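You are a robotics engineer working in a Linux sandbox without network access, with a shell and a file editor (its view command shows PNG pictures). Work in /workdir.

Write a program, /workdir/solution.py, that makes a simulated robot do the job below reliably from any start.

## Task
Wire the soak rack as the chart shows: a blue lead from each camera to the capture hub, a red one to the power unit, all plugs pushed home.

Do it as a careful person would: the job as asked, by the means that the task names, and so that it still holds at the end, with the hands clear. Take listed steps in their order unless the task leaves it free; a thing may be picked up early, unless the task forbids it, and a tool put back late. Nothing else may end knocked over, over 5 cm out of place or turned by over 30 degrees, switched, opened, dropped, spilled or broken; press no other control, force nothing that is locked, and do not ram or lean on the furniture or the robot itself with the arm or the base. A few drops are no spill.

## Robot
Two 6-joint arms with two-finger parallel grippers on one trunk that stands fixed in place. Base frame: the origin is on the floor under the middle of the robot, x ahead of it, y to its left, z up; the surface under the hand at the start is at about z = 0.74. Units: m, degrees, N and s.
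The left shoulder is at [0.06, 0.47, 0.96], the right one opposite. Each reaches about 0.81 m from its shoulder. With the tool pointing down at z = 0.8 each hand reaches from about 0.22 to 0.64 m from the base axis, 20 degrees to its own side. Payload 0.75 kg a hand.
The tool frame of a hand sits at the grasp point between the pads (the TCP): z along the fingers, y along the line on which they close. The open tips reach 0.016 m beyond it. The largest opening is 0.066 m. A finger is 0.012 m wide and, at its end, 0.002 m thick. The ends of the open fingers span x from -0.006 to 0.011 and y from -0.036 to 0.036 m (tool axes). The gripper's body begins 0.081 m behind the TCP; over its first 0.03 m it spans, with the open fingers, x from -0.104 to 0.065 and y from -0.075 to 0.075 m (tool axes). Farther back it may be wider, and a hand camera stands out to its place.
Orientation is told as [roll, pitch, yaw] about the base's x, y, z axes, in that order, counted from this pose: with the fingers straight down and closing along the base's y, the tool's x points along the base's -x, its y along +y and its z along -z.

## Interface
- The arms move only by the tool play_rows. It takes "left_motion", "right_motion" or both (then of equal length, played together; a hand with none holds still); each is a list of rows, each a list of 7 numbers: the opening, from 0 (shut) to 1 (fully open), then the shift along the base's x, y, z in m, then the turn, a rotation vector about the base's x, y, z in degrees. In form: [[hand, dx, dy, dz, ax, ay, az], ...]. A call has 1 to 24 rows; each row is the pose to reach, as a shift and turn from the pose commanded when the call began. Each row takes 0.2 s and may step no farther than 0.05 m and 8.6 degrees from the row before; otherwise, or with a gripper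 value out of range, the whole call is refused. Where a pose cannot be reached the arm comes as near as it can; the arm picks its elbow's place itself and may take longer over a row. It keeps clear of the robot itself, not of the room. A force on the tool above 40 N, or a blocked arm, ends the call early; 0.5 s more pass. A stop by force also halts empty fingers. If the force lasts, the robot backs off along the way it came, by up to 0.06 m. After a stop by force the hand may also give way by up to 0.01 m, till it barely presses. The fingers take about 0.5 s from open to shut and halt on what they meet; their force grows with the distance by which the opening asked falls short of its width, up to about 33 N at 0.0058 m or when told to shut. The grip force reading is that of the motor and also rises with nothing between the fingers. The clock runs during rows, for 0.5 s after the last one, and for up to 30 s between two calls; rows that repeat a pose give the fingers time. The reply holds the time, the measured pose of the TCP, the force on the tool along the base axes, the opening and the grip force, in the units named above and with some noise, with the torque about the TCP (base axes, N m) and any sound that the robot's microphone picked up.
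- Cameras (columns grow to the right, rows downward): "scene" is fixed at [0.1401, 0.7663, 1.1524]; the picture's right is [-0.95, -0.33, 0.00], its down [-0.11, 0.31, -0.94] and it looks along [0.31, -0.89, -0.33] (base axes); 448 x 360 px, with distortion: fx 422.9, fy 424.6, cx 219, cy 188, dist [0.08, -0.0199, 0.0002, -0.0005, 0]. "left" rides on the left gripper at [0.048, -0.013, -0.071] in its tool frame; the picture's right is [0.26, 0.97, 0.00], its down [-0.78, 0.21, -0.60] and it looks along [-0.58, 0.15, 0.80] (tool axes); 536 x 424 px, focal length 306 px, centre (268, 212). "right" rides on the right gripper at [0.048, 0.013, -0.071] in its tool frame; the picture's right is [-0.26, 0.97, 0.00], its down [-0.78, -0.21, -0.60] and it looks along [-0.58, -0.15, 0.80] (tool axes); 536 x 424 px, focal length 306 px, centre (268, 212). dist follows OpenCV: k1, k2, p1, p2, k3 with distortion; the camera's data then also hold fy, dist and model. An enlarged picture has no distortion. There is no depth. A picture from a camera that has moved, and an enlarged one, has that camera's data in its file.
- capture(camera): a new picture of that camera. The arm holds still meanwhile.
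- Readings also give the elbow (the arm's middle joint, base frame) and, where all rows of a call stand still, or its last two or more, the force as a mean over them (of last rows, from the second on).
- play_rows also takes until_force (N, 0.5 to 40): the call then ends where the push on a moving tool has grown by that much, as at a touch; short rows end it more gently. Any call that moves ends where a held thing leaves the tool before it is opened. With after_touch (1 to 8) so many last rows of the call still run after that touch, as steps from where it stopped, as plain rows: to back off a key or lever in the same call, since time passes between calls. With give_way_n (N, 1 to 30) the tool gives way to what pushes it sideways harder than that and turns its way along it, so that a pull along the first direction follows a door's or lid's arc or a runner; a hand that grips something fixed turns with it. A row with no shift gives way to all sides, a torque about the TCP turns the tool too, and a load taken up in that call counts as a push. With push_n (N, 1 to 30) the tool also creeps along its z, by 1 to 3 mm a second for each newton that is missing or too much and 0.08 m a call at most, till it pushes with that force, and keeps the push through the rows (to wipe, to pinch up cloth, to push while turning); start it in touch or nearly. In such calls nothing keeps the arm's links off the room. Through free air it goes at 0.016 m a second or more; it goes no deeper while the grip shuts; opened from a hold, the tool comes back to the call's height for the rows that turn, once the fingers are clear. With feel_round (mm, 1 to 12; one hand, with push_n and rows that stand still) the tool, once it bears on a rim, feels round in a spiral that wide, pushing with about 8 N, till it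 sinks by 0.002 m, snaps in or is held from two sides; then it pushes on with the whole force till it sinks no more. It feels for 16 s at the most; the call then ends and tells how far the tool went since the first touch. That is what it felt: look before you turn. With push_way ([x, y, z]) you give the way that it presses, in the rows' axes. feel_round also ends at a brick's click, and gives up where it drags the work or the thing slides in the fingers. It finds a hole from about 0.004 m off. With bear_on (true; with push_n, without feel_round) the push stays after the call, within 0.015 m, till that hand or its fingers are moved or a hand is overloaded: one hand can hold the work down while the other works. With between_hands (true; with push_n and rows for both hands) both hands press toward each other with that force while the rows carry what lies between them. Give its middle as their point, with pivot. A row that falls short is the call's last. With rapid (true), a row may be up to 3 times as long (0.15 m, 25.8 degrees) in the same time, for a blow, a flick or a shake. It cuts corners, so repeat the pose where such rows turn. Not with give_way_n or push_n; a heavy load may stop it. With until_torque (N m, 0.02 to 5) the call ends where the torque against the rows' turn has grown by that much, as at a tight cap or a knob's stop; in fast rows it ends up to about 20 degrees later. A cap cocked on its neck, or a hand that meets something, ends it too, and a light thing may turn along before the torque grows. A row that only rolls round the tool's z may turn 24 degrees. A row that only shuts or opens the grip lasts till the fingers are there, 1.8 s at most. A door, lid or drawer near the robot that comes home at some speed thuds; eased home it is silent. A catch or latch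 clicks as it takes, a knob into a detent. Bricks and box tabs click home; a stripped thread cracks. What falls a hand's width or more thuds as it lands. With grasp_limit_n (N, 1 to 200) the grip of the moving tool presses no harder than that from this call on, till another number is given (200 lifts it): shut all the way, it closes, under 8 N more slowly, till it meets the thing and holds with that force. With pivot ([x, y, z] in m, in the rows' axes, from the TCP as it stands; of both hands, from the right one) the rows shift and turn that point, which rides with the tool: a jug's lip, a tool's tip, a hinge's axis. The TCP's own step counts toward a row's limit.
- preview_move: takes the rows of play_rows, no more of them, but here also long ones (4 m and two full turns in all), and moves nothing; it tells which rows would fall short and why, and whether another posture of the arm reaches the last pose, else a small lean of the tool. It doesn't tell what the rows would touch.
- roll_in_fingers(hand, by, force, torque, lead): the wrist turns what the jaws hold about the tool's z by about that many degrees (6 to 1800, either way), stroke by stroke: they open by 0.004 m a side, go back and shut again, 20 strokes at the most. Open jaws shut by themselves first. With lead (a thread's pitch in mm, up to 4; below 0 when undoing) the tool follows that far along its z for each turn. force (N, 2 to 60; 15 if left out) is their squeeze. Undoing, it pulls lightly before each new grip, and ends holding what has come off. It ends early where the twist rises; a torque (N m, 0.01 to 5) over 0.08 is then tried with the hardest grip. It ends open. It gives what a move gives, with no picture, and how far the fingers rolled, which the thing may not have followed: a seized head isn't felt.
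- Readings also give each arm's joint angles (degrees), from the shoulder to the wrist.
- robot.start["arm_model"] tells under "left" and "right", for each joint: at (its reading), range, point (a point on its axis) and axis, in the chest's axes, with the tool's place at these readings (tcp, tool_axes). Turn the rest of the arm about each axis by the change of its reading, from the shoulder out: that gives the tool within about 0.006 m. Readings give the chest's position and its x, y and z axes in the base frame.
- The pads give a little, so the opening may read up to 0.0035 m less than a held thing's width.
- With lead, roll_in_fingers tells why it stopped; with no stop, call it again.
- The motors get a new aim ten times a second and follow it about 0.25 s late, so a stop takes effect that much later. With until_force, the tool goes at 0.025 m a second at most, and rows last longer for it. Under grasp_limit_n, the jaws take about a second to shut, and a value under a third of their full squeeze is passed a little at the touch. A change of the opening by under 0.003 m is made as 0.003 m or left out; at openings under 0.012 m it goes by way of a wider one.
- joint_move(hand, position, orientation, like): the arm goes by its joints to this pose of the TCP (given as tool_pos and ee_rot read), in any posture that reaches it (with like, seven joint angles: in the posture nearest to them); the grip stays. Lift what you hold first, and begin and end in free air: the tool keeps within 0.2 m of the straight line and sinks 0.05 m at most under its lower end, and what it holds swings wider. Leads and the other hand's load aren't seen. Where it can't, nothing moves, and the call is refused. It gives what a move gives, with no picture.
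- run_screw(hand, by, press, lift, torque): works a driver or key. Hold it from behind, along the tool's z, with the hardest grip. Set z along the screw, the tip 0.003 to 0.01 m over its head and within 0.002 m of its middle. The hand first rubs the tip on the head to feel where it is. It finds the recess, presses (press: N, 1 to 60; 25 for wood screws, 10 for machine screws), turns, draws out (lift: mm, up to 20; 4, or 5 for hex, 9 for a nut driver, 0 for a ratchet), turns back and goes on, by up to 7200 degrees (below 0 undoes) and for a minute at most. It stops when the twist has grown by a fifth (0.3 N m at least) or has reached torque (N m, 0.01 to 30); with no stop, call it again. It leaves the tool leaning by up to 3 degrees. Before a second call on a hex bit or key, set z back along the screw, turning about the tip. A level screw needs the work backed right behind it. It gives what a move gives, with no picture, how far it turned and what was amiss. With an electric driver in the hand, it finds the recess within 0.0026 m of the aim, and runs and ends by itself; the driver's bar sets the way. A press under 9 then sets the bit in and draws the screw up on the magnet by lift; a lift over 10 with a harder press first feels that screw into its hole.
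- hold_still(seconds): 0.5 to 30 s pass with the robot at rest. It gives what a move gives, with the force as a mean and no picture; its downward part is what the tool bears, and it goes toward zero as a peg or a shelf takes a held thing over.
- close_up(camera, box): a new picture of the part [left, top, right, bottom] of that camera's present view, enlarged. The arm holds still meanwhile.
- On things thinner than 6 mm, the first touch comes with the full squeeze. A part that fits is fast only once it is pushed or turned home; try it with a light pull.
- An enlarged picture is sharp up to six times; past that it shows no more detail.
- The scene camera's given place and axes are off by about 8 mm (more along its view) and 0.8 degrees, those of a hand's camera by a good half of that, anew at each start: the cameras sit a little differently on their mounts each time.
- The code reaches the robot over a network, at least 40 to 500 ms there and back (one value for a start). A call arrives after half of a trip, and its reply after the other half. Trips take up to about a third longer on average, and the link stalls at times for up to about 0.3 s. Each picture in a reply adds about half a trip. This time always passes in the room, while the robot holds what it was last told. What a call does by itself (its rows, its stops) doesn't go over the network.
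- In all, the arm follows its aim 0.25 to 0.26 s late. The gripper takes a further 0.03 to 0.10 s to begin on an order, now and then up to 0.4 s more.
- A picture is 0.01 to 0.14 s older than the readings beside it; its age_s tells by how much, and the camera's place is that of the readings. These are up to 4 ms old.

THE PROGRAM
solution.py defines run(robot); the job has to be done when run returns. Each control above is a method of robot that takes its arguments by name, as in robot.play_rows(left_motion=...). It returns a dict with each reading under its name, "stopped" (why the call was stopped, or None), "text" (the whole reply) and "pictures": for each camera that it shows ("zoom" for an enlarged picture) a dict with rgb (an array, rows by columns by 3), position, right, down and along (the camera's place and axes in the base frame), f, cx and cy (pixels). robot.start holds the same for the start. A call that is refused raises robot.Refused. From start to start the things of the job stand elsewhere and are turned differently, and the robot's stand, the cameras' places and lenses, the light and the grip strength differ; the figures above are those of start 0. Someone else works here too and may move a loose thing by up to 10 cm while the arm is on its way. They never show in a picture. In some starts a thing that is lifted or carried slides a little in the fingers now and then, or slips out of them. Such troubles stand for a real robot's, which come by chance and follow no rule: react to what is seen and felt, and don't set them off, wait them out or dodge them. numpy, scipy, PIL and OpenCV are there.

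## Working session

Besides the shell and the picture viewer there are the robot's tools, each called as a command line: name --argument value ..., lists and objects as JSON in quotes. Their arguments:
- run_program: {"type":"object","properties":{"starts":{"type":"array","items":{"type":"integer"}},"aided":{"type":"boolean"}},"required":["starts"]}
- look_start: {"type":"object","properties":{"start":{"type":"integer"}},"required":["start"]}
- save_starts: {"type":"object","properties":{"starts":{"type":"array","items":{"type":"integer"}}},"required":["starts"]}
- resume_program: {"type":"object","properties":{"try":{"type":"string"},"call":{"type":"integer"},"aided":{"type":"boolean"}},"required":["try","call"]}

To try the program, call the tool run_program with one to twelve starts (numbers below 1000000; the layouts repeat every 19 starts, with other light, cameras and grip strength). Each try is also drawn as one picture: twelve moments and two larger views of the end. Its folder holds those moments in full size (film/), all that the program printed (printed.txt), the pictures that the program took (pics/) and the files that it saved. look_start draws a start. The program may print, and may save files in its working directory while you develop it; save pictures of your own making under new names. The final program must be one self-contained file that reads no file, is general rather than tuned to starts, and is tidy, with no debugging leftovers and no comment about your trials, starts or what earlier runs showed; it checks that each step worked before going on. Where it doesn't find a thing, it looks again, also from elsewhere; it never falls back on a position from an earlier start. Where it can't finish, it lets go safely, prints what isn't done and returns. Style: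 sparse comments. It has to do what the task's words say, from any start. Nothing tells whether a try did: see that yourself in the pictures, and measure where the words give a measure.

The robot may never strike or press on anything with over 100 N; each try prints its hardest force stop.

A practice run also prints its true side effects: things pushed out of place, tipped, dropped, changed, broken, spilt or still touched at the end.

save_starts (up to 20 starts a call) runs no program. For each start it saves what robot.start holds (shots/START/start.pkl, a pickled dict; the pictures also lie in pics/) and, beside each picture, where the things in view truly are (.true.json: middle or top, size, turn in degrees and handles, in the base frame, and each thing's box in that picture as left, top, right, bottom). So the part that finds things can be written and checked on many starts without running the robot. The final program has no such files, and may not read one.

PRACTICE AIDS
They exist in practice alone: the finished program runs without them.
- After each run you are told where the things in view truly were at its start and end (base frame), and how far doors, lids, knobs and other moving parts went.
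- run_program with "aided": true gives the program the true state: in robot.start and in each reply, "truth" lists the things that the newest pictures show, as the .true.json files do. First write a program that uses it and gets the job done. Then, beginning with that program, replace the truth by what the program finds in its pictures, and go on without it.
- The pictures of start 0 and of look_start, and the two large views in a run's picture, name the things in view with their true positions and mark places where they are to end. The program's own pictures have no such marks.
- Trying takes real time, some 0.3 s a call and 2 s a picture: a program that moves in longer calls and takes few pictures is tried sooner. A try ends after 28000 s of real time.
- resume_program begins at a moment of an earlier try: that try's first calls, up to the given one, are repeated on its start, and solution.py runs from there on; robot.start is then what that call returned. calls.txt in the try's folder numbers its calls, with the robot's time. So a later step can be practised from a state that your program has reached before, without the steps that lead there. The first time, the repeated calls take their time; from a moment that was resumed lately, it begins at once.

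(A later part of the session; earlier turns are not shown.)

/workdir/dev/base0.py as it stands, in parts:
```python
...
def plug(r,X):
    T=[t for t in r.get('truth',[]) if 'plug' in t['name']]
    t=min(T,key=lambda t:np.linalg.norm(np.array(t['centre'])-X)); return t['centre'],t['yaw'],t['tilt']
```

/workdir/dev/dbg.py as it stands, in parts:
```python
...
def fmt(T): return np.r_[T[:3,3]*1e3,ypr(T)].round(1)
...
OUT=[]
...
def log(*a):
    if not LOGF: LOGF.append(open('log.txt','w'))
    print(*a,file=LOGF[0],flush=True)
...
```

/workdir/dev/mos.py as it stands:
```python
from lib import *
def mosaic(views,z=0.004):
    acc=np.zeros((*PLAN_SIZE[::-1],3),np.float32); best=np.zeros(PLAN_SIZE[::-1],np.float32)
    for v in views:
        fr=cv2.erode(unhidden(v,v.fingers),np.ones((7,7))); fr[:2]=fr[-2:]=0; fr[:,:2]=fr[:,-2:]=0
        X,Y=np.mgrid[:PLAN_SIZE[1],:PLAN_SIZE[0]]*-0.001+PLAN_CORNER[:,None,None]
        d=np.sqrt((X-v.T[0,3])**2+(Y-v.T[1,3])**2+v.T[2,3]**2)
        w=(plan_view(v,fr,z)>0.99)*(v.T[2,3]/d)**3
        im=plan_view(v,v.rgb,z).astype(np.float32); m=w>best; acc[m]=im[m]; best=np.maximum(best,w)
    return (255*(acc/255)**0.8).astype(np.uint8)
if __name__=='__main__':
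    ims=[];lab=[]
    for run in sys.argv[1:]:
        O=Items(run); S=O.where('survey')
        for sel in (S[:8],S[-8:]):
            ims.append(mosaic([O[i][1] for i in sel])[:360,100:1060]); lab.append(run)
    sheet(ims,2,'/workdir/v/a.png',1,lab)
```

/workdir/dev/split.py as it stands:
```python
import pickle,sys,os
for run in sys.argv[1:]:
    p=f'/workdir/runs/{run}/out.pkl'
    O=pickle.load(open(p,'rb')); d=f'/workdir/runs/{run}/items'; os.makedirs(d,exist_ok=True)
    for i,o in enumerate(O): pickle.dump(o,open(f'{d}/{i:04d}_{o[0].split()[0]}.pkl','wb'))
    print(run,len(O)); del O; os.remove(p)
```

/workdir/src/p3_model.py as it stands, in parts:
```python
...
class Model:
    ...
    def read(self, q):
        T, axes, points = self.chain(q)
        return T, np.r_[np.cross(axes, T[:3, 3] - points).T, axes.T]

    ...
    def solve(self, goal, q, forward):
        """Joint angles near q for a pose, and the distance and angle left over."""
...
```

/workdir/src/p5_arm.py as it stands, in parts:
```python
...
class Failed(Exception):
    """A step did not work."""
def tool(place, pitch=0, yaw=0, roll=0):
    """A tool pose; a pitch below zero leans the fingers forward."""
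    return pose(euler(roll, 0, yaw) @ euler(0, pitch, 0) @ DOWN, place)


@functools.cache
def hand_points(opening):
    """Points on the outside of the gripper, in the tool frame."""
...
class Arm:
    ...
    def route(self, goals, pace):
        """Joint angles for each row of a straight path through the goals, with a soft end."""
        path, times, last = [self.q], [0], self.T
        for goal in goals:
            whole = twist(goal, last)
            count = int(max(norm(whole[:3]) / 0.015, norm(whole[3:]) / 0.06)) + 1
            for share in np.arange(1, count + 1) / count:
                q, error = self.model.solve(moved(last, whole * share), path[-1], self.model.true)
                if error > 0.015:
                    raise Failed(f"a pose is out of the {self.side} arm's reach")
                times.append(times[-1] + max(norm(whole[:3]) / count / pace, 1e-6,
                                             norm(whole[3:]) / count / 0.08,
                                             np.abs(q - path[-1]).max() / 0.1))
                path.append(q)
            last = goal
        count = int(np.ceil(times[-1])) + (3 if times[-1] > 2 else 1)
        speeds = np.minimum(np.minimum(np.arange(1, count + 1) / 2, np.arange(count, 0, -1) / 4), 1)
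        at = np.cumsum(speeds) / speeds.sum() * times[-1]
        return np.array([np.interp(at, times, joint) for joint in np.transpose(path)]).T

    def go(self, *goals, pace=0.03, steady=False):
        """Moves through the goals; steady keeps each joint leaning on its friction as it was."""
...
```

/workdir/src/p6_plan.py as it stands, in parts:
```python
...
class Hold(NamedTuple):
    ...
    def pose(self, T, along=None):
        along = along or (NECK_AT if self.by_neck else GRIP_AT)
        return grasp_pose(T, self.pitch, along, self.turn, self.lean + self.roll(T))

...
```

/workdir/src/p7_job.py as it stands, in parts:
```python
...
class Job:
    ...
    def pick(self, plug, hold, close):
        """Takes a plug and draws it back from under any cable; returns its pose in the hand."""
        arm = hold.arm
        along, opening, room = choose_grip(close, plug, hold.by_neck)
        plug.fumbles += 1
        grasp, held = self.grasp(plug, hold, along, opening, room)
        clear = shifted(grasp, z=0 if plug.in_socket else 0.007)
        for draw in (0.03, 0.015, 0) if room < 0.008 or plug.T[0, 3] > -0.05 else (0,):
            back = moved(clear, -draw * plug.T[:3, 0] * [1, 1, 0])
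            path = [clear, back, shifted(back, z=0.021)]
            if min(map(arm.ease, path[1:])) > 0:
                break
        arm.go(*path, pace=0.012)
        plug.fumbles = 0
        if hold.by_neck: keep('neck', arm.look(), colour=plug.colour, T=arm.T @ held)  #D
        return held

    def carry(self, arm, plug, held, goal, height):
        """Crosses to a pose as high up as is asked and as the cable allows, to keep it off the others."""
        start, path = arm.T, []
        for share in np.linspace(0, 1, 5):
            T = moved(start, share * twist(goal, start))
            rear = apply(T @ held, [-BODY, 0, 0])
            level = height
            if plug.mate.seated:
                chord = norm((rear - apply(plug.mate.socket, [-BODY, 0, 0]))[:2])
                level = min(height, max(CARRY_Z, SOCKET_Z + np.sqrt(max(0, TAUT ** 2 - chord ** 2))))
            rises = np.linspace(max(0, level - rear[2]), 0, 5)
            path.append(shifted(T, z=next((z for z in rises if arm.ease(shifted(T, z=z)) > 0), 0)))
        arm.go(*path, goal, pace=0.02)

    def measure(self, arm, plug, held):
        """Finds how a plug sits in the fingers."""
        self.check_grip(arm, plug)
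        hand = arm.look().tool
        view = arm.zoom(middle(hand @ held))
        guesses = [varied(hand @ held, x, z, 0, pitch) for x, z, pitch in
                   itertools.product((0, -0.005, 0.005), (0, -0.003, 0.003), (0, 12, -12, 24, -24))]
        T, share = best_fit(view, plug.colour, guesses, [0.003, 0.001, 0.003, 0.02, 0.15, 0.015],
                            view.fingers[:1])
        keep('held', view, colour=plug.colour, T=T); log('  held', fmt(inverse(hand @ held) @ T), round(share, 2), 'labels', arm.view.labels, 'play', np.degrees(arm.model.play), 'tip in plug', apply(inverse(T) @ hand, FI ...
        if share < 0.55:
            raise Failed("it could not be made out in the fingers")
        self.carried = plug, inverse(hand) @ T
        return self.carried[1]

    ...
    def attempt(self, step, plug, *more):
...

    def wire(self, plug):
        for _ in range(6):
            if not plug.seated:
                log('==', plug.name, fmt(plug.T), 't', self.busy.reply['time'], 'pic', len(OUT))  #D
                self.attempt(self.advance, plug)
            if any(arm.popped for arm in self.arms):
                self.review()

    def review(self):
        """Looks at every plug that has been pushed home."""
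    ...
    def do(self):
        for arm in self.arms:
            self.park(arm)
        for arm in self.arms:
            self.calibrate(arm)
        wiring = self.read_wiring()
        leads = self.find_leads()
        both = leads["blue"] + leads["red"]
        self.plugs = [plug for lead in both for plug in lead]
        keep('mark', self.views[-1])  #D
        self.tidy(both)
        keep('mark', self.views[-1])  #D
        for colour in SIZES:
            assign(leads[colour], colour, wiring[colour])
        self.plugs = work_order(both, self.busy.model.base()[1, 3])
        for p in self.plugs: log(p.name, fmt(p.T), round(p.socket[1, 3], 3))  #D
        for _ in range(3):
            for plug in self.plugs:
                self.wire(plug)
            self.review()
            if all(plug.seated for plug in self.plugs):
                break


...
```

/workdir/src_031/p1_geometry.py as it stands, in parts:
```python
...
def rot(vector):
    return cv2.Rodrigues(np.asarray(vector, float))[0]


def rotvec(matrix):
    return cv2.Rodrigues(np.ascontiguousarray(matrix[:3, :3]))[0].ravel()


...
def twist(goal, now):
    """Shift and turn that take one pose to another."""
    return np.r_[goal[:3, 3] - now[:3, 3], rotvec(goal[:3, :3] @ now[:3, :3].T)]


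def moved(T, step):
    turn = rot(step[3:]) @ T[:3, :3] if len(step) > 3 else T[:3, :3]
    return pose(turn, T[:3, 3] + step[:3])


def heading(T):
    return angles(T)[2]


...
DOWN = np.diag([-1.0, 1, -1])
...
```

```bash
cd /workdir && cp -r src src_037 && python3 - <<'EOF'
def sub(f,a,b,n=1):
    s=open(f).read(); assert s.count(a)>=1,(f,a); open(f,'w').write(s.replace(a,b) if n==0 else s.replace(a,b,n))
f='src/p5_arm.py'
sub(f,'''@functools.cache
def hand_points''','''def between(start, goal, shares):
    """Tool poses on the way to a goal; the hand turns by way of straight ahead, as the wrist must."""
    swing = np.radians([0, 0, heading(goal[:3, :3] @ DOWN) - heading(start[:3, :3] @ DOWN)])
    tilt = rotvec((rot(swing) @ start[:3, :3]).T @ goal[:3, :3])
    return [pose(rot(share * swing) @ start[:3, :3] @ rot(share * tilt),
                 start[:3, 3] + share * (goal - start)[:3, 3]) for share in shares]


@functools.cache
def hand_points''')
sub(f,'''            for share in np.arange(1, count + 1) / count:
                q, error = self.model.solve(moved(last, whole * share), path[-1], self.model.true)
''','''            for T in between(last, goal, np.arange(1, count + 1) / count):
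                q, error = self.model.solve(T, path[-1], self.model.true)
''')
f='src/p7_job.py'
sub(f,'''        start, path = arm.T, []
        for share in np.linspace(0, 1, 5):
            T = moved(start, share * twist(goal, start))
''','''        path = []
        for T in between(arm.T, goal, np.linspace(0, 1, 5)):
''')
sub(f,'''        arm.go(*path, pace=0.012)
        plug.fumbles = 0
''','''        arm.go(*path, pace=0.012)
        if room < 0.003 and not hold.by_neck and any(other.seated for other in self.plugs):
            held = self.measure(arm, plug, held, 0.65)  # a finished cable may be caught with it
        plug.fumbles = 0
''')
sub(f,"def measure(self, arm, plug, held):","def measure(self, arm, plug, held, enough=0.55):")
sub(f,'''        if share < 0.55:
            raise Failed("it could not be made out in the fingers")''','''        if share < enough:
            raise Failed("it could not be made out in the fingers")''')
sub(f,'''    def wire(self, plug):
        for _ in range(6):
            if not plug.seated:
                log('==', plug.name, fmt(plug.T), 't', self.busy.reply['time'], 'pic', len(OUT))  #D
                self.attempt(self.advance, plug)
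            if any(arm.popped for arm in self.arms):
                self.review()
''','''    def wire(self):
        """Works through the plugs in their order; one that pops out comes first again."""
        tries = dict.fromkeys(self.plugs, 6)
        while plug := next((plug for plug in tries if tries[plug] and not plug.seated), None):
            tries[plug] -= 1
            log('==', plug.name, fmt(plug.T), 't', self.busy.reply['time'], 'pic', len(OUT))  #D
            self.attempt(self.advance, plug)
            if any(arm.popped for arm in self.arms):
                self.review()
''')
sub(f,'''            for plug in self.plugs:
                self.wire(plug)
            self.review()
''','''            self.wire()
            self.review()
''')
EOF
cd dev; python3 - <<'EOF'
from lib import *
a=tool([0,0,0],-20,150,10); b=tool([.1,0,0],6,-30.5,0)
for T in between(a,b,np.linspace(0,1,5)): print(fmt(T@pose(DOWN)))
print(np.abs(between(a,b,[1])[0]-b).max())
EOF
cd ..; ./mk.sh dev/dbg.py
```

```text
[  0.    0.    0.   10.6 -19.7 146.4]
[ 25.    0.    0.    7.9 -13.3 102.6]
[50.   0.   0.   5.2 -6.8 58.5]
[75.   0.   0.   2.6 -0.4 14.2]
[100.    0.    0.    0.    6.  -30.5]
3.3306690738754696e-16
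```

run_program --starts '[46,80,82,83,84,85,86,87,88,89,99,97]'

```text
start 46: the program ran to its end; ended at 1881 s after 1272 calls; force stops 0; side effects: none; picture: runs/038_start46/film.png
truly, at the start (base frame, m): data lead middle [0.338, 0.394, 0.742]; data plug middle [0.453, 0.372, 0.745], turned -113.0 degrees; data plug middle [0.434, 0.328, 0.745], turned -113.0 degrees; data lead middle [0.36, 0.221, 0.742]; data plug middle [0.469, 0.261, 0.745], turned -82.0 degrees; data plug middle [0.476, 0.213, 0.745], turned -82.0 degrees; data lead middle [0.355, 0.148, 0.742]; data plug middle [0.47, 0.167, 0.745], turned -93.0 degrees; data plug middle [0.468, 0.119, 0.745], turned -93.0 degrees; data lead middle [0.321, 0.075, 0.742]; data plug middle [0.437, 0.08, 0.745], turned -99.0 degrees; data plug middle [0.429, 0.033, 0.745], turned -99.0 degrees; power lead middle [0.353, -0.101, 0.742]; power plug middle [0.451, -0.038, 0.746], turned -73.0 degrees; power plug middle [0.468, -0.082, 0.746], turned -70.0 degrees; power lead middle [0.342, -0.121, 0.745]
truly, at the end (base frame, m): data lead middle [0.408, 0.159, 0.756]; data plug middle [0.519, 0.213, 0.772], turned -90.0 degrees; data plug middle [0.519, 0.112, 0.772], turned -90.0 degrees; data lead middle [0.424, 0.163, 0.755]; data plug middle [0.519, 0.281, 0.772], turned -90.0 degrees; data plug middle [0.519, 0.042, 0.772], turned -90.0 degrees; data lead middle [0.436, 0.114, 0.756]; data plug middle [0.519, 0.247, 0.772], turned -90.0 degrees; data plug middle [0.519, -0.028, 0.772], turned -90.0 degrees; data lead middle [0.435, 0.041, 0.754]; data plug middle [0.519, 0.179, 0.772], turned -90.0 degrees; data plug middle [0.519, -0.098, 0.772], turned -90.0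 degrees; power lead middle [0.436, -0.059, 0.752]; power plug middle [0.519, 0.078, 0.772], turned -90.0 degrees; power lead middle [0.434, -0.129, 0.755]; power plug middle [0.519, 0.008, 0.772], turned -90.0 degrees
Trouble with the red plug for camera D: it could not be made out in the fingers
Trouble with the red plug for camera D: the fingers closed to 0 mm
All the plugs are home.

start 80: the program ran to its end; ended at 2744 s after 1596 calls; force stops 2, the hardest at 40 N; side effects: none; picture: runs/038_start80/film.png
truly, at the start (base frame, m): data lead middle [0.365, 0.395, 0.744]; data plug middle [0.477, 0.441, 0.745], turned -81.0 degrees; data plug middle [0.477, 0.392, 0.745], turned -77.0 degrees; data lead middle [0.354, 0.372, 0.743]; data plug middle [0.467, 0.347, 0.745], turned -112.0 degrees; data plug middle [0.448, 0.304, 0.745], turned -114.0 degrees; data lead middle [0.308, 0.222, 0.743]; data plug middle [0.424, 0.242, 0.745], turned -91.0 degrees; data plug middle [0.42, 0.196, 0.745], turned -93.0 degrees; data lead middle [0.329, 0.162, 0.743]; data plug middle [0.444, 0.152, 0.745], turned -105.0 degrees; data plug middle [0.432, 0.106, 0.745], turned -108.0 degrees; power lead middle [0.371, 0.03, 0.742]; power plug middle [0.482, 0.065, 0.746], turned -85.0 degrees; power plug middle [0.487, 0.017, 0.746], turned -85.0 degrees; power lead middle [0.302, -0.019, 0.745]
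truly, at the end (base frame, m): data lead middle [0.442, 0.267, 0.76]; data plug middle [0.519, 0.212, 0.772], turned 90.0 degrees; data plug middle [0.519, 0.313, 0.772], turned -90.0 degrees; data lead middle [0.423, 0.258, 0.756]; data plug middle [0.519, 0.381, 0.772], turned -90.0 degrees; data plug middle [0.519, 0.142, 0.772], turned -90.0 degrees; data lead middle [0.434, 0.21, 0.754]; data plug middle [0.519, 0.347, 0.772], turned -90.0 degrees; data plug middle [0.519, 0.072, 0.772], turned -90.0 degrees; data lead middle [0.436, 0.142, 0.757]; data plug middle [0.519, 0.279, 0.772], turned -90.0 degrees; data plug middle [0.519, 0.002, 0.772], turned -90.0 degrees; power lead middle [0.434, 0.042, 0.754]; power plug middle [0.519, 0.178, 0.772], turned -89.0 degrees; power plug middle [0.519, -0.099, 0.772], turned -90.0 degrees; power lead middle [0.441, -0.033, 0.759]
Trouble with the red plug for power unit port 3: it is not right home
Trouble with the blue plug for camera A: it is no longer where it was
Trouble with the blue plug for camera A: it cannot be laid there
Trouble with the blue plug for camera A: the fingers closed to 0 mm
Trouble with the blue plug for camera A: the fingers closed to 1 mm
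All the plugs are home.

start 82: the program ran to its end; ended at 1674 s after 1071 calls; force stops 0; side effects: none; picture: runs/038_start82/film.png
truly, at the start (base frame, m): data lead middle [0.388, 0.276, 0.744]; data plug middle [0.493, 0.328, 0.745], turned -74.0 degrees; data plug middle [0.504, 0.281, 0.745], turned -76.0 degrees; data lead middle [0.359, 0.248, 0.742]; data plug middle [0.47, 0.212, 0.745], turned -117.0 degrees; data plug middle [0.445, 0.171, 0.745], turned -115.0 degrees; data lead middle [0.297, 0.057, 0.743]; data plug middle [0.4, 0.113, 0.745], turned -73.0 degrees; data plug middle [0.412, 0.066, 0.745], turned -71.0 degrees; data lead middle [0.367, 0.025, 0.744]; data plug middle [0.484, 0.047, 0.745], turned -91.0 degrees; data plug middle [0.478, 0.0, 0.745], turned -96.0 degrees; power lead middle [0.36, -0.046, 0.745]; power plug middle [0.473, -0.067, 0.746], turned -112.0 degrees; power plug middle [0.457, -0.112, 0.746], turned -113.0 degrees; power lead middle [0.273, -0.163, 0.742]
truly, at the end (base frame, m): data lead middle [0.408, 0.109, 0.756]; data plug middle [0.519, 0.163, 0.772], turned -90.0 degrees; data plug middle [0.519, 0.062, 0.772], turned -90.0 degrees; data lead middle [0.426, 0.116, 0.757]; data plug middle [0.519, 0.231, 0.772], turned -90.0 degrees; data plug middle [0.519, -0.008, 0.772], turned -90.0 degrees; data lead middle [0.438, 0.059, 0.753]; data plug middle [0.519, 0.197, 0.772], turned -90.0 degrees; data plug middle [0.519, -0.078, 0.772], turned -90.0 degrees; data lead middle [0.45, -0.018, 0.756]; data plug middle [0.519, 0.129, 0.772], turned -90.0 degrees; data plug middle [0.519, -0.148, 0.772], turned -90.0 degrees; power lead middle [0.462, -0.091, 0.763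]; power plug middle [0.519, 0.028, 0.772], turned -88.0 degrees; power plug middle [0.519, -0.248, 0.772], turned -92.0 degrees; power lead middle [0.433, -0.178, 0.758]
Trouble with the red plug for camera A: it is not right home
All the plugs are home.

start 83: the program ran to its end; ended at 1888 s after 1136 calls; force stops 1, the hardest at 40 N; side effects: none; picture: runs/038_start83/film.png
truly, at the start (base frame, m): data lead middle [0.297, 0.265, 0.743]; data plug middle [0.379, 0.349, 0.745], turned -56.0 degrees; data plug middle [0.405, 0.307, 0.745], turned -55.0 degrees; data lead middle [0.368, 0.238, 0.743]; data plug middle [0.484, 0.247, 0.745], turned -99.0 degrees; data plug middle [0.477, 0.199, 0.745], turned -99.0 degrees; data lead middle [0.357, 0.139, 0.742]; data plug middle [0.473, 0.149, 0.745], turned -97.0 degrees; data plug middle [0.467, 0.101, 0.745], turned -97.0 degrees; data lead middle [0.323, 0.034, 0.742]; data plug middle [0.438, 0.055, 0.745], turned -92.0 degrees; data plug middle [0.436, 0.007, 0.745], turned -92.0 degrees; power lead middle [0.349, -0.091, 0.742]; power plug middle [0.449, -0.031, 0.746], turned -71.0 degrees; power plug middle [0.464, -0.076, 0.746], turned -76.0 degrees; power lead middle [0.324, -0.134, 0.743]
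truly, at the end (base frame, m): data lead middle [0.408, 0.161, 0.755]; data plug middle [0.519, 0.213, 0.772], turned -90.0 degrees; data plug middle [0.519, 0.112, 0.772], turned -90.0 degrees; data lead middle [0.424, 0.16, 0.757]; data plug middle [0.519, 0.281, 0.772], turned -90.0 degrees; data plug middle [0.519, 0.042, 0.772], turned -90.0 degrees; data lead middle [0.436, 0.112, 0.756]; data plug middle [0.519, 0.247, 0.772], turned -90.0 degrees; data plug middle [0.519, -0.028, 0.772], turned -90.0 degrees; data lead middle [0.435, 0.04, 0.753]; data plug middle [0.519, 0.179, 0.772], turned -90.0 degrees; data plug middle [0.519, -0.098, 0.772], turned -90.0 degrees; power lead middle [0.434, -0.06, 0.755]; power plug middle [0.519, 0.078, 0.772], turned -90.0 degrees; power lead middle [0.433, -0.128, 0.756]; power plug middle [0.519, 0.008, 0.772], turned -91.0 degrees
Trouble with the red plug: the fingers came down on something
Trouble with the blue plug for camera B: it is not right home
All the plugs are home.

start 84: the program ran to its end; ended at 1753 s after 1092 calls; force stops 0; side effects: none; picture: runs/038_start84/film.png
truly, at the start (base frame, m): data lead middle [0.338, 0.394, 0.742]; data plug middle [0.453, 0.372, 0.745], turned -113.0 degrees; data plug middle [0.434, 0.328, 0.745], turned -113.0 degrees; data lead middle [0.36, 0.221, 0.742]; data plug middle [0.469, 0.261, 0.745], turned -82.0 degrees; data plug middle [0.476, 0.213, 0.745], turned -82.0 degrees; data lead middle [0.355, 0.148, 0.742]; data plug middle [0.47, 0.167, 0.745], turned -93.0 degrees; data plug middle [0.468, 0.119, 0.745], turned -93.0 degrees; data lead middle [0.321, 0.075, 0.742]; data plug middle [0.437, 0.08, 0.745], turned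 -99.0 degrees; data plug middle [0.429, 0.033, 0.745], turned -99.0 degrees; power lead middle [0.353, -0.101, 0.742]; power plug middle [0.451, -0.038, 0.746], turned -73.0 degrees; power plug middle [0.468, -0.082, 0.746], turned -70.0 degrees; power lead middle [0.342, -0.121, 0.745]
truly, at the end (base frame, m): data lead middle [0.408, 0.159, 0.756]; data plug middle [0.519, 0.213, 0.772], turned -90.0 degrees; data plug middle [0.519, 0.112, 0.772], turned -90.0 degrees; data lead middle [0.424, 0.163, 0.755]; data plug middle [0.519, 0.281, 0.772], turned -90.0 degrees; data plug middle [0.519, 0.042, 0.772], turned -90.0 degrees; data lead middle [0.436, 0.114, 0.756]; data plug middle [0.519, 0.247, 0.772], turned -90.0 degrees; data plug middle [0.519, -0.028, 0.772], turned -90.0 degrees; data lead middle [0.435, 0.041, 0.754]; data plug middle [0.519, 0.179, 0.772], turned -90.0 degrees; data plug middle [0.519, -0.098, 0.772], turned -90.0 degrees; power lead middle [0.436, -0.059, 0.753]; power plug middle [0.519, 0.078, 0.772], turned -90.0 degrees; power plug middle [0.519, -0.199, 0.772], turned -90.0 degrees; power lead middle [0.435, -0.126, 0.755]
All the plugs are home.

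start 85: the program ran to its end; ended at 1776 s after 1128 calls; force stops 1, the hardest at 40 N; side effects: none; picture: runs/038_start85/film.png
truly, at the start (base frame, m): data lead middle [0.331, 0.314, 0.742]; data plug middle [0.438, 0.36, 0.745], turned -79.0 degrees; data plug middle [0.447, 0.313, 0.745], turned -79.0 degrees; data lead middle [0.363, 0.228, 0.742]; data plug middle [0.471, 0.269, 0.745], turned -81.0 degrees; data plug middle [0.479, 0.221, 0.745], turned -81.0 degrees; data lead middle [0.349, 0.134, 0.742]; data plug middle [0.46, 0.168, 0.745], turned -85.0 degrees; data plug middle [0.464, 0.12, 0.745], turned -85.0 degrees; data lead middle [0.37, 0.009, 0.743]; data plug middle [0.467, 0.075, 0.745], turned -66.0 degrees; data plug middle [0.484, 0.03, 0.745], turned -69.0 degrees; power lead middle [0.374, -0.062, 0.743]; power plug middle [0.489, -0.049, 0.746], turned -90.0 degrees; power plug middle [0.487, -0.097, 0.746], turned -97.0 degrees; power lead middle [0.329, -0.192, 0.742]
truly, at the end (base frame, m): data lead middle [0.408, 0.159, 0.756]; data plug middle [0.519, 0.213, 0.772], turned -90.0 degrees; data plug middle [0.519, 0.112, 0.772], turned -90.0 degrees; data lead middle [0.424, 0.163, 0.755]; data plug middle [0.519, 0.281, 0.772], turned -90.0 degrees; data plug middle [0.519, 0.042, 0.772], turned -90.0 degrees; data lead middle [0.436, 0.112, 0.755]; data plug middle [0.519, 0.247, 0.772], turned -90.0 degrees; data plug middle [0.519, -0.028, 0.772], turned -90.0 degrees; data lead middle [0.442, 0.045, 0.752]; data plug middle [0.519, 0.179, 0.772], turned -90.0 degrees; data plug middle [0.519, -0.098, 0.772], turned -90.0 degrees; power lead middle [0.471, -0.049, 0.763]; power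 plug middle [0.519, -0.199, 0.772], turned 90.0 degrees; power plug middle [0.519, 0.078, 0.772], turned -92.0 degrees; power lead middle [0.434, -0.128, 0.754]
All the plugs are home.

start 86: the program ran to its end; ended at 2081 s after 1121 calls; force stops 3, the hardest at 40 N; side effects: none; picture: runs/038_start86/film.png
truly, at the start (base frame, m): data lead middle [0.301, 0.379, 0.742]; data plug middle [0.416, 0.399, 0.745], turned -92.0 degrees; data plug middle [0.414, 0.351, 0.745], turned -92.0 degrees; data lead middle [0.273, 0.205, 0.742]; data plug middle [0.363, 0.279, 0.745], turned -63.0 degrees; data plug middle [0.385, 0.236, 0.745], turned -63.0 degrees; data lead middle [0.37, 0.202, 0.745]; data plug middle [0.485, 0.199, 0.745], turned -105.0 degrees; data plug middle [0.473, 0.152, 0.745], turned -105.0 degrees; data lead middle [0.371, 0.079, 0.742]; data plug middle [0.479, 0.097, 0.745], turned -81.0 degrees; data plug middle [0.487, 0.05, 0.745], turned -81.0 degrees; power lead middle [0.309, 0.034, 0.742]; power plug middle [0.42, 0.044, 0.746], turned -96.0 degrees; power plug middle [0.423, -0.002, 0.746], turned -99.0 degrees; power lead middle [0.325, -0.026, 0.744]
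truly, at the end (base frame, m): data lead middle [0.408, 0.209, 0.757]; data plug middle [0.519, 0.263, 0.772], turned -90.0 degrees; data plug middle [0.519, 0.162, 0.772], turned -90.0 degrees; data lead middle [0.424, 0.212, 0.756]; data plug middle [0.519, 0.331, 0.772], turned -90.0 degrees; data plug middle [0.519, 0.092, 0.772], turned -90.0 degrees; data lead middle [0.432, 0.158, 0.757]; data plug middle [0.519, 0.297, 0.772], turned -90.0 degrees; data plug middle [0.519, 0.022, 0.772], turned -90.0 degrees; data lead middle [0.436, 0.099, 0.755]; data plug middle [0.519, 0.229, 0.772], turned -90.0 degrees; data plug middle [0.519, -0.048, 0.772], turned -90.0 degrees; power lead middle [0.435, -0.009, 0.753]; power plug middle [0.519, 0.128, 0.772], turned -90.0 degrees; power plug middle [0.519, -0.149, 0.772], turned -90.0 degrees; power lead middle [0.434, -0.083, 0.757]
All the plugs are home.

start 87: the program ran to its end; ended at 2612 s after 1355 calls; force stops 0; side effects: none; picture: runs/038_start87/film.png
truly, at the start (base frame, m): data lead middle [0.39, 0.381, 0.742]; data plug middle [0.506, 0.371, 0.745], turned -107.0 degrees; data plug middle [0.492, 0.325, 0.745], turned -107.0 degrees; data lead middle [0.288, 0.169, 0.743]; data plug middle [0.385, 0.237, 0.745], turned -68.0 degrees; data plug middle [0.4, 0.191, 0.745], turned -70.0 degrees; data lead middle [0.33, 0.117, 0.743]; data plug middle [0.442, 0.147, 0.745], turned -87.0 degrees; data plug middle [0.445, 0.099, 0.745], turned -88.0 degrees; data lead middle [0.37, 0.042, 0.743]; data plug middle [0.486, 0.061, 0.745], turned -94.0 degrees; data plug middle [0.481, 0.013, 0.745], turned -95.0 degrees; power lead middle [0.369, -0.014, 0.743];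 power plug middle [0.482, -0.028, 0.746], turned -102.0 degrees; power plug middle [0.472, -0.073, 0.746], turned -109.0 degrees; power lead middle [0.361, -0.178, 0.742]
truly, at the end (base frame, m): data lead middle [0.408, 0.16, 0.756]; data plug middle [0.519, 0.213, 0.772], turned -90.0 degrees; data plug middle [0.519, 0.112, 0.772], turned -90.0 degrees; data lead middle [0.424, 0.163, 0.756]; data plug middle [0.519, 0.281, 0.772], turned -90.0 degrees; data plug middle [0.519, 0.042, 0.772], turned -90.0 degrees; data lead middle [0.457, 0.108, 0.76]; data plug middle [0.519, 0.247, 0.772], turned -90.0 degrees; data plug middle [0.519, -0.028, 0.773], turned -90.0 degrees; data lead middle [0.436, 0.038, 0.753]; data plug middle [0.519, 0.179, 0.772], turned -90.0 degrees; data plug middle [0.519, -0.098, 0.772], turned -90.0 degrees; power lead middle [0.435, -0.063, 0.751]; power plug middle [0.519, 0.078, 0.772], turned -90.0 degrees; power plug middle [0.519, -0.199, 0.772], turned -90.0 degrees; power lead middle [0.443, -0.112, 0.76]
Trouble with the blue plug for camera B: the fingers closed to 6 mm
All the plugs are home.

start 88: the program ran to its end; ended at 1686 s after 1090 calls; force stops 0; side effects: none; picture: runs/038_start88/film.png
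truly, at the start (base frame, m): data lead middle [0.324, 0.334, 0.743]; data plug middle [0.432, 0.375, 0.745], turned -82.0 degrees; data plug middle [0.44, 0.328, 0.745], turned -82.0 degrees; data lead middle [0.296, 0.289, 0.743]; data plug middle [0.407, 0.245, 0.745], turned -116.0 degrees; data plug middle [0.375, 0.21, 0.745], turned -125.0 degrees; data lead middle [0.339, 0.186, 0.742]; data plug middle [0.447, 0.144, 0.745], turned -123.0 degrees; data plug middle [0.421, 0.104, 0.745], turned -123.0 degrees; data lead middle [0.339, 0.047, 0.742]; data plug middle [0.455, 0.057, 0.745], turned -97.0 degrees; data plug middle [0.449, 0.009, 0.745], turned -97.0 degrees; power lead middle [0.355, -0.024, 0.742]; power plug middle [0.472, -0.031, 0.746], turned -105.0 degrees; power plug middle [0.459, -0.077, 0.746], turned -105.0 degrees; power lead middle [0.319, -0.21, 0.742]
truly, at the end (base frame, m): data lead middle [0.419, 0.173, 0.762]; data plug middle [0.519, 0.213, 0.772], turned -90.0 degrees; data plug middle [0.519, 0.112, 0.772], turned -90.0 degrees; data lead middle [0.44, 0.151, 0.76]; data plug middle [0.519, 0.281, 0.772], turned -90.0 degrees; data plug middle [0.519, 0.042, 0.772], turned -90.0 degrees; data lead middle [0.435, 0.111, 0.755]; data plug middle [0.519, 0.247, 0.772], turned -90.0 degrees; data plug middle [0.519, -0.028, 0.772], turned -90.0 degrees; data lead middle [0.435, 0.04, 0.753]; data plug middle [0.519, 0.179, 0.772], turned -90.0 degrees; data plug middle [0.519, -0.098, 0.772], turned -90.0 degrees; power lead middle [0.434, -0.06, 0.754]; power plug middle [0.519, 0.078, 0.772], turned -89.0 degrees; power plug middle [0.519, -0.199, 0.772], turned -90.0 degrees; power lead middle [0.434, -0.128, 0.756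]
All the plugs are home.

start 89: the program ran to its end; ended at 1755 s after 1070 calls; force stops 0; side effects: none; picture: runs/038_start89/film.png
truly, at the start (base frame, m): data lead middle [0.336, 0.365, 0.742]; data plug middle [0.449, 0.388, 0.745], turned -87.0 degrees; data plug middle [0.451, 0.34, 0.745], turned -93.0 degrees; data lead middle [0.363, 0.289, 0.742]; data plug middle [0.474, 0.26, 0.745], turned -115.0 degrees; data plug middle [0.456, 0.216, 0.745], turned -117.0 degrees; data lead middle [0.273, 0.048, 0.742]; data plug middle [0.382, 0.089, 0.745], turned -82.0 degrees; data plug middle [0.389, 0.041, 0.745], turned -82.0 degrees; data lead middle [0.349, 0.026, 0.743]; data plug middle [0.461, 0.044, 0.745], turned -92.0 degrees; data plug middle [0.46, -0.004, 0.745], turned -92.0 degrees; power lead middle [0.364, -0.051, 0.742]; power plug middle [0.48, -0.042, 0.746], turned -98.0 degrees; power plug middle [0.474, -0.09, 0.746], turned -98.0 degrees; power lead middle [0.355, -0.125, 0.742]
truly, at the end (base frame, m): data lead middle [0.408, 0.16, 0.757]; data plug middle [0.519, 0.213, 0.772], turned -90.0 degrees; data plug middle [0.519, 0.112, 0.772], turned -90.0 degrees; data lead middle [0.424, 0.162, 0.756]; data plug middle [0.519, 0.281, 0.772], turned -90.0 degrees; data plug middle [0.519, 0.042, 0.772], turned -90.0 degrees; data lead middle [0.445, 0.111, 0.758]; data plug middle [0.519, 0.247, 0.772], turned -90.0 degrees; data plug middle [0.519, -0.028, 0.772], turned -90.0 degrees; data lead middle [0.435, 0.043, 0.753]; data plug middle [0.519, 0.179, 0.772], turned -90.0 degrees; data plug middle [0.519, -0.098, 0.772], turned -90.0 degrees; power lead middle [0.434, -0.065, 0.755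]; power plug middle [0.519, 0.078, 0.772], turned -88.0 degrees; power plug middle [0.519, -0.199, 0.772], turned -90.0 degrees; power lead middle [0.434, -0.129, 0.756]
All the plugs are home.

start 99: the program ran to its end; ended at 2904 s after 1525 calls; force stops 2, the hardest at 40 N; side effects: none; picture: runs/038_start99/film.png
truly, at the start (base frame, m): data lead middle [0.365, 0.395, 0.744]; data plug middle [0.477, 0.441, 0.745], turned -81.0 degrees; data plug middle [0.477, 0.392, 0.745], turned -77.0 degrees; data lead middle [0.354, 0.372, 0.743]; data plug middle [0.467, 0.347, 0.745], turned -112.0 degrees; data plug middle [0.448, 0.304, 0.745], turned -114.0 degrees; data lead middle [0.308, 0.222, 0.743]; data plug middle [0.424, 0.242, 0.745], turned -91.0 degrees; data plug middle [0.42, 0.196, 0.745], turned -93.0 degrees; data lead middle [0.329, 0.162, 0.743]; data plug middle [0.444, 0.152, 0.745], turned -105.0 degrees; data plug middle [0.432, 0.106, 0.745], turned -108.0 degrees; power lead middle [0.371, 0.03, 0.742]; power plug middle [0.482, 0.065, 0.746], turned -85.0 degrees; power plug middle [0.487, 0.017, 0.746], turned -85.0 degrees; power lead middle [0.302, -0.019, 0.745]
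truly, at the end (base frame, m): data lead middle [0.433, 0.271, 0.756]; data plug middle [0.519, 0.313, 0.772], turned -90.0 degrees; data plug middle [0.519, 0.212, 0.772], turned -90.0 degrees; data lead middle [0.425, 0.261, 0.756]; data plug middle [0.519, 0.381, 0.772], turned -90.0 degrees; data plug middle [0.519, 0.142, 0.772], turned -90.0 degrees; data lead middle [0.463, 0.207, 0.756]; data plug middle [0.519, 0.347, 0.772], turned -90.0 degrees; data plug middle [0.519, 0.072, 0.772], turned -90.0 degrees; data lead middle [0.434, 0.14, 0.755]; data plug middle [0.519, 0.279, 0.772], turned -90.0 degrees; power lead middle [0.434, 0.043, 0.754]; power plug middle [0.519, 0.178, 0.772], turned -89.0 degrees; power plug middle [0.519, -0.099, 0.772], turned -90.0 degrees; power lead middle [0.448, -0.034, 0.758]; power plug middle [0.519, 0.108, 0.772], turned -90.0 degrees
Trouble with the blue plug for camera C: it is no longer where it was
Trouble with the blue plug for camera C: the fingers closed to 1 mm
Trouble with the blue plug for camera C: the fingers closed to 1 mm
All the plugs are home.

start 97: the program ran to its end; ended at 1973 s after 1101 calls; force stops 1, the hardest at 40 N; side effects: none; picture: runs/038_start97/film.png
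truly, at the start (base frame, m): data lead middle [0.354, 0.384, 0.742]; data plug middle [0.456, 0.44, 0.745], turned -73.0 degrees; data plug middle [0.47, 0.394, 0.745], turned -73.0 degrees; data lead middle [0.277, 0.203, 0.742]; data plug middle [0.389, 0.235, 0.745], turned -85.0 degrees; data plug middle [0.392, 0.19, 0.746], turned -87.0 degrees; data lead middle [0.364, 0.226, 0.743]; data plug middle [0.474, 0.252, 0.745], turned -83.0 degrees; data plug middle [0.48, 0.204, 0.745], turned -83.0 degrees; data lead middle [0.35, 0.159, 0.743]; data plug middle [0.467, 0.154, 0.745], turned -105.0 degrees; data plug middle [0.455, 0.107, 0.745], turned -105.0 degrees; power lead middle [0.349, 0.067, 0.742]; power plug middle [0.465, 0.056, 0.746], turned -108.0 degrees; power plug middle [0.451, 0.01, 0.746], turned -108.0 degrees; power lead middle [0.363, -0.023, 0.742]
truly, at the end (base frame, m): data lead middle [0.408, 0.26, 0.756]; data plug middle [0.519, 0.313, 0.772], turned -90.0 degrees; data plug middle [0.519, 0.212, 0.772], turned -90.0 degrees; data lead middle [0.445, 0.216, 0.758]; data plug middle [0.519, 0.347, 0.772], turned -90.0 degrees; data plug middle [0.519, 0.072, 0.772], turned -90.0 degrees; data lead middle [0.424, 0.264, 0.756]; data plug middle [0.519, 0.381, 0.772], turned -90.0 degrees; data plug middle [0.519, 0.142, 0.772], turned -90.0 degrees; data lead middle [0.435, 0.144, 0.755]; data plug middle [0.519, 0.279, 0.772], turned -90.0 degrees; data plug middle [0.519, 0.002, 0.772], turned -90.0 degrees; power lead middle [0.434, 0.04, 0.753]; power plug middle [0.519, 0.178, 0.772], turned -90.0 degrees; power plug middle [0.519, -0.099, 0.771], turned -91.0 degrees; power lead middle [0.434, -0.031, 0.754]
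Trouble with the blue plug for camera C: it could not be made out in the fingers
All the plugs are home.
```

```bash
cd /workdir; cp -r src src_038; ls; ls runs | tail -15; wc -l src/*.py; cat mk.sh; cat dev/dbg.py
```

```text
dev
lay.py
mk.sh
mont.py
pics
runs
shots
solution.py
src
src_016
src_019
src_028
src_031
src_037
src_038
start0
v
037_start77
037_start78
037_start79
038_start46
038_start80
038_start82
038_start83
038_start84
038_start85
038_start86
038_start87
038_start88
038_start89
038_start97
038_start99
  126 src/p1_geometry.py
  187 src/p2_bench.py
  154 src/p3_model.py
  295 src/p4_plugs.py
  215 src/p5_arm.py
  343 src/p6_plan.py
  524 src/p7_job.py
 1844 total
#!/bin/sh
cd /workdir; cat src/p*.py "$@" > solution.py; python3 -c "import ast;ast.parse(open('solution.py').read())"


import pickle, time
np.set_printoptions(precision=2,suppress=True,linewidth=220)
def ypr(T):
    R=T[:3,:3]; return np.degrees([np.arctan2(R[2,1],R[2,2]),-np.arcsin(R[2,0]),np.arctan2(R[1,0],R[0,0])])
def fmt(T): return np.r_[T[:3,3]*1e3,ypr(T)].round(1)
def mm(e): return np.asarray(e)*[1e3,1e3,1e3,57.3,57.3,57.3]
def pack(v): return dict(rgb=cv2.imencode('.png',v.rgb)[1].tobytes(),f=v.f,cx=v.centre[0]+.5,cy=v.centre[1]+.5,T=v.T,hidden=v.fingers,tool=v.tool,labels=getattr(v,'labels',-1))
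OUT=[]
def keep(tag,v,**kw): OUT.append((tag,pack(v),kw)); return v
def dump(): pickle.dump(OUT,open('out.pkl','wb'))
LOGF=[]
def log(*a):
    if not LOGF: LOGF.append(open('log.txt','w'))
    print(*a,file=LOGF[0],flush=True)
class Enough(Exception): pass
FAILS=[]
def count_failure():
    FAILS.append(1)
    if len(FAILS)>=12: raise Enough()
```

```bash
cd /workdir/dev; python3 split.py $(cd ../runs; ls -d 038_*); cat t46.py; cd ../runs; for d in 038_*; do echo == $d; grep -iE "AMBIG|FAILED|pop|thud" $d/log.txt | cut -c1-200 | head -12; done
```

```text
038_start46 255
038_start80 341
038_start82 203
038_start83 218
038_start84 207
038_start85 211
038_start86 200
038_start87 274
038_start88 216
038_start89 202
038_start97 209
038_start99 311
from mos import *
ims=[];lab=[]
for run in sys.argv[1:]:
    O=Items(run); S=O.where('survey')
    ims.append(mosaic([O[i][1] for i in S[-12:]])[110:400,220:940]); lab.append(run)
sheet(ims,3,'/workdir/v/a.png',0.9,lab)
== 038_start46
  FAILED it could not be made out in the fingers
  FAILED the fingers closed to 0 mm
== 038_start80
  FAILED it is not right home
  FAILED it is no longer where it was
  FAILED it cannot be laid there
  FAILED the fingers closed to 0 mm
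  FAILED the fingers closed to 1 mm
== 038_start82
  FAILED it is not right home
== 038_start83
  FAILED the fingers came down on something
  FAILED it is not right home
== 038_start84
== 038_start85
== 038_start86
== 038_start87
  FAILED the fingers closed to 6 mm
       ['heard: pop']
== 038_start88
== 038_start89
== 038_start97
  FAILED it could not be made out in the fingers
== 038_start99
  FAILED it is no longer where it was
  FAILED the fingers closed to 1 mm
  FAILED the fingers closed to 1 mm
```

```bash
cd /workdir/dev; python3 t46.py $(cd ../runs; ls -d 038_*)
```

```text
(no output)
```

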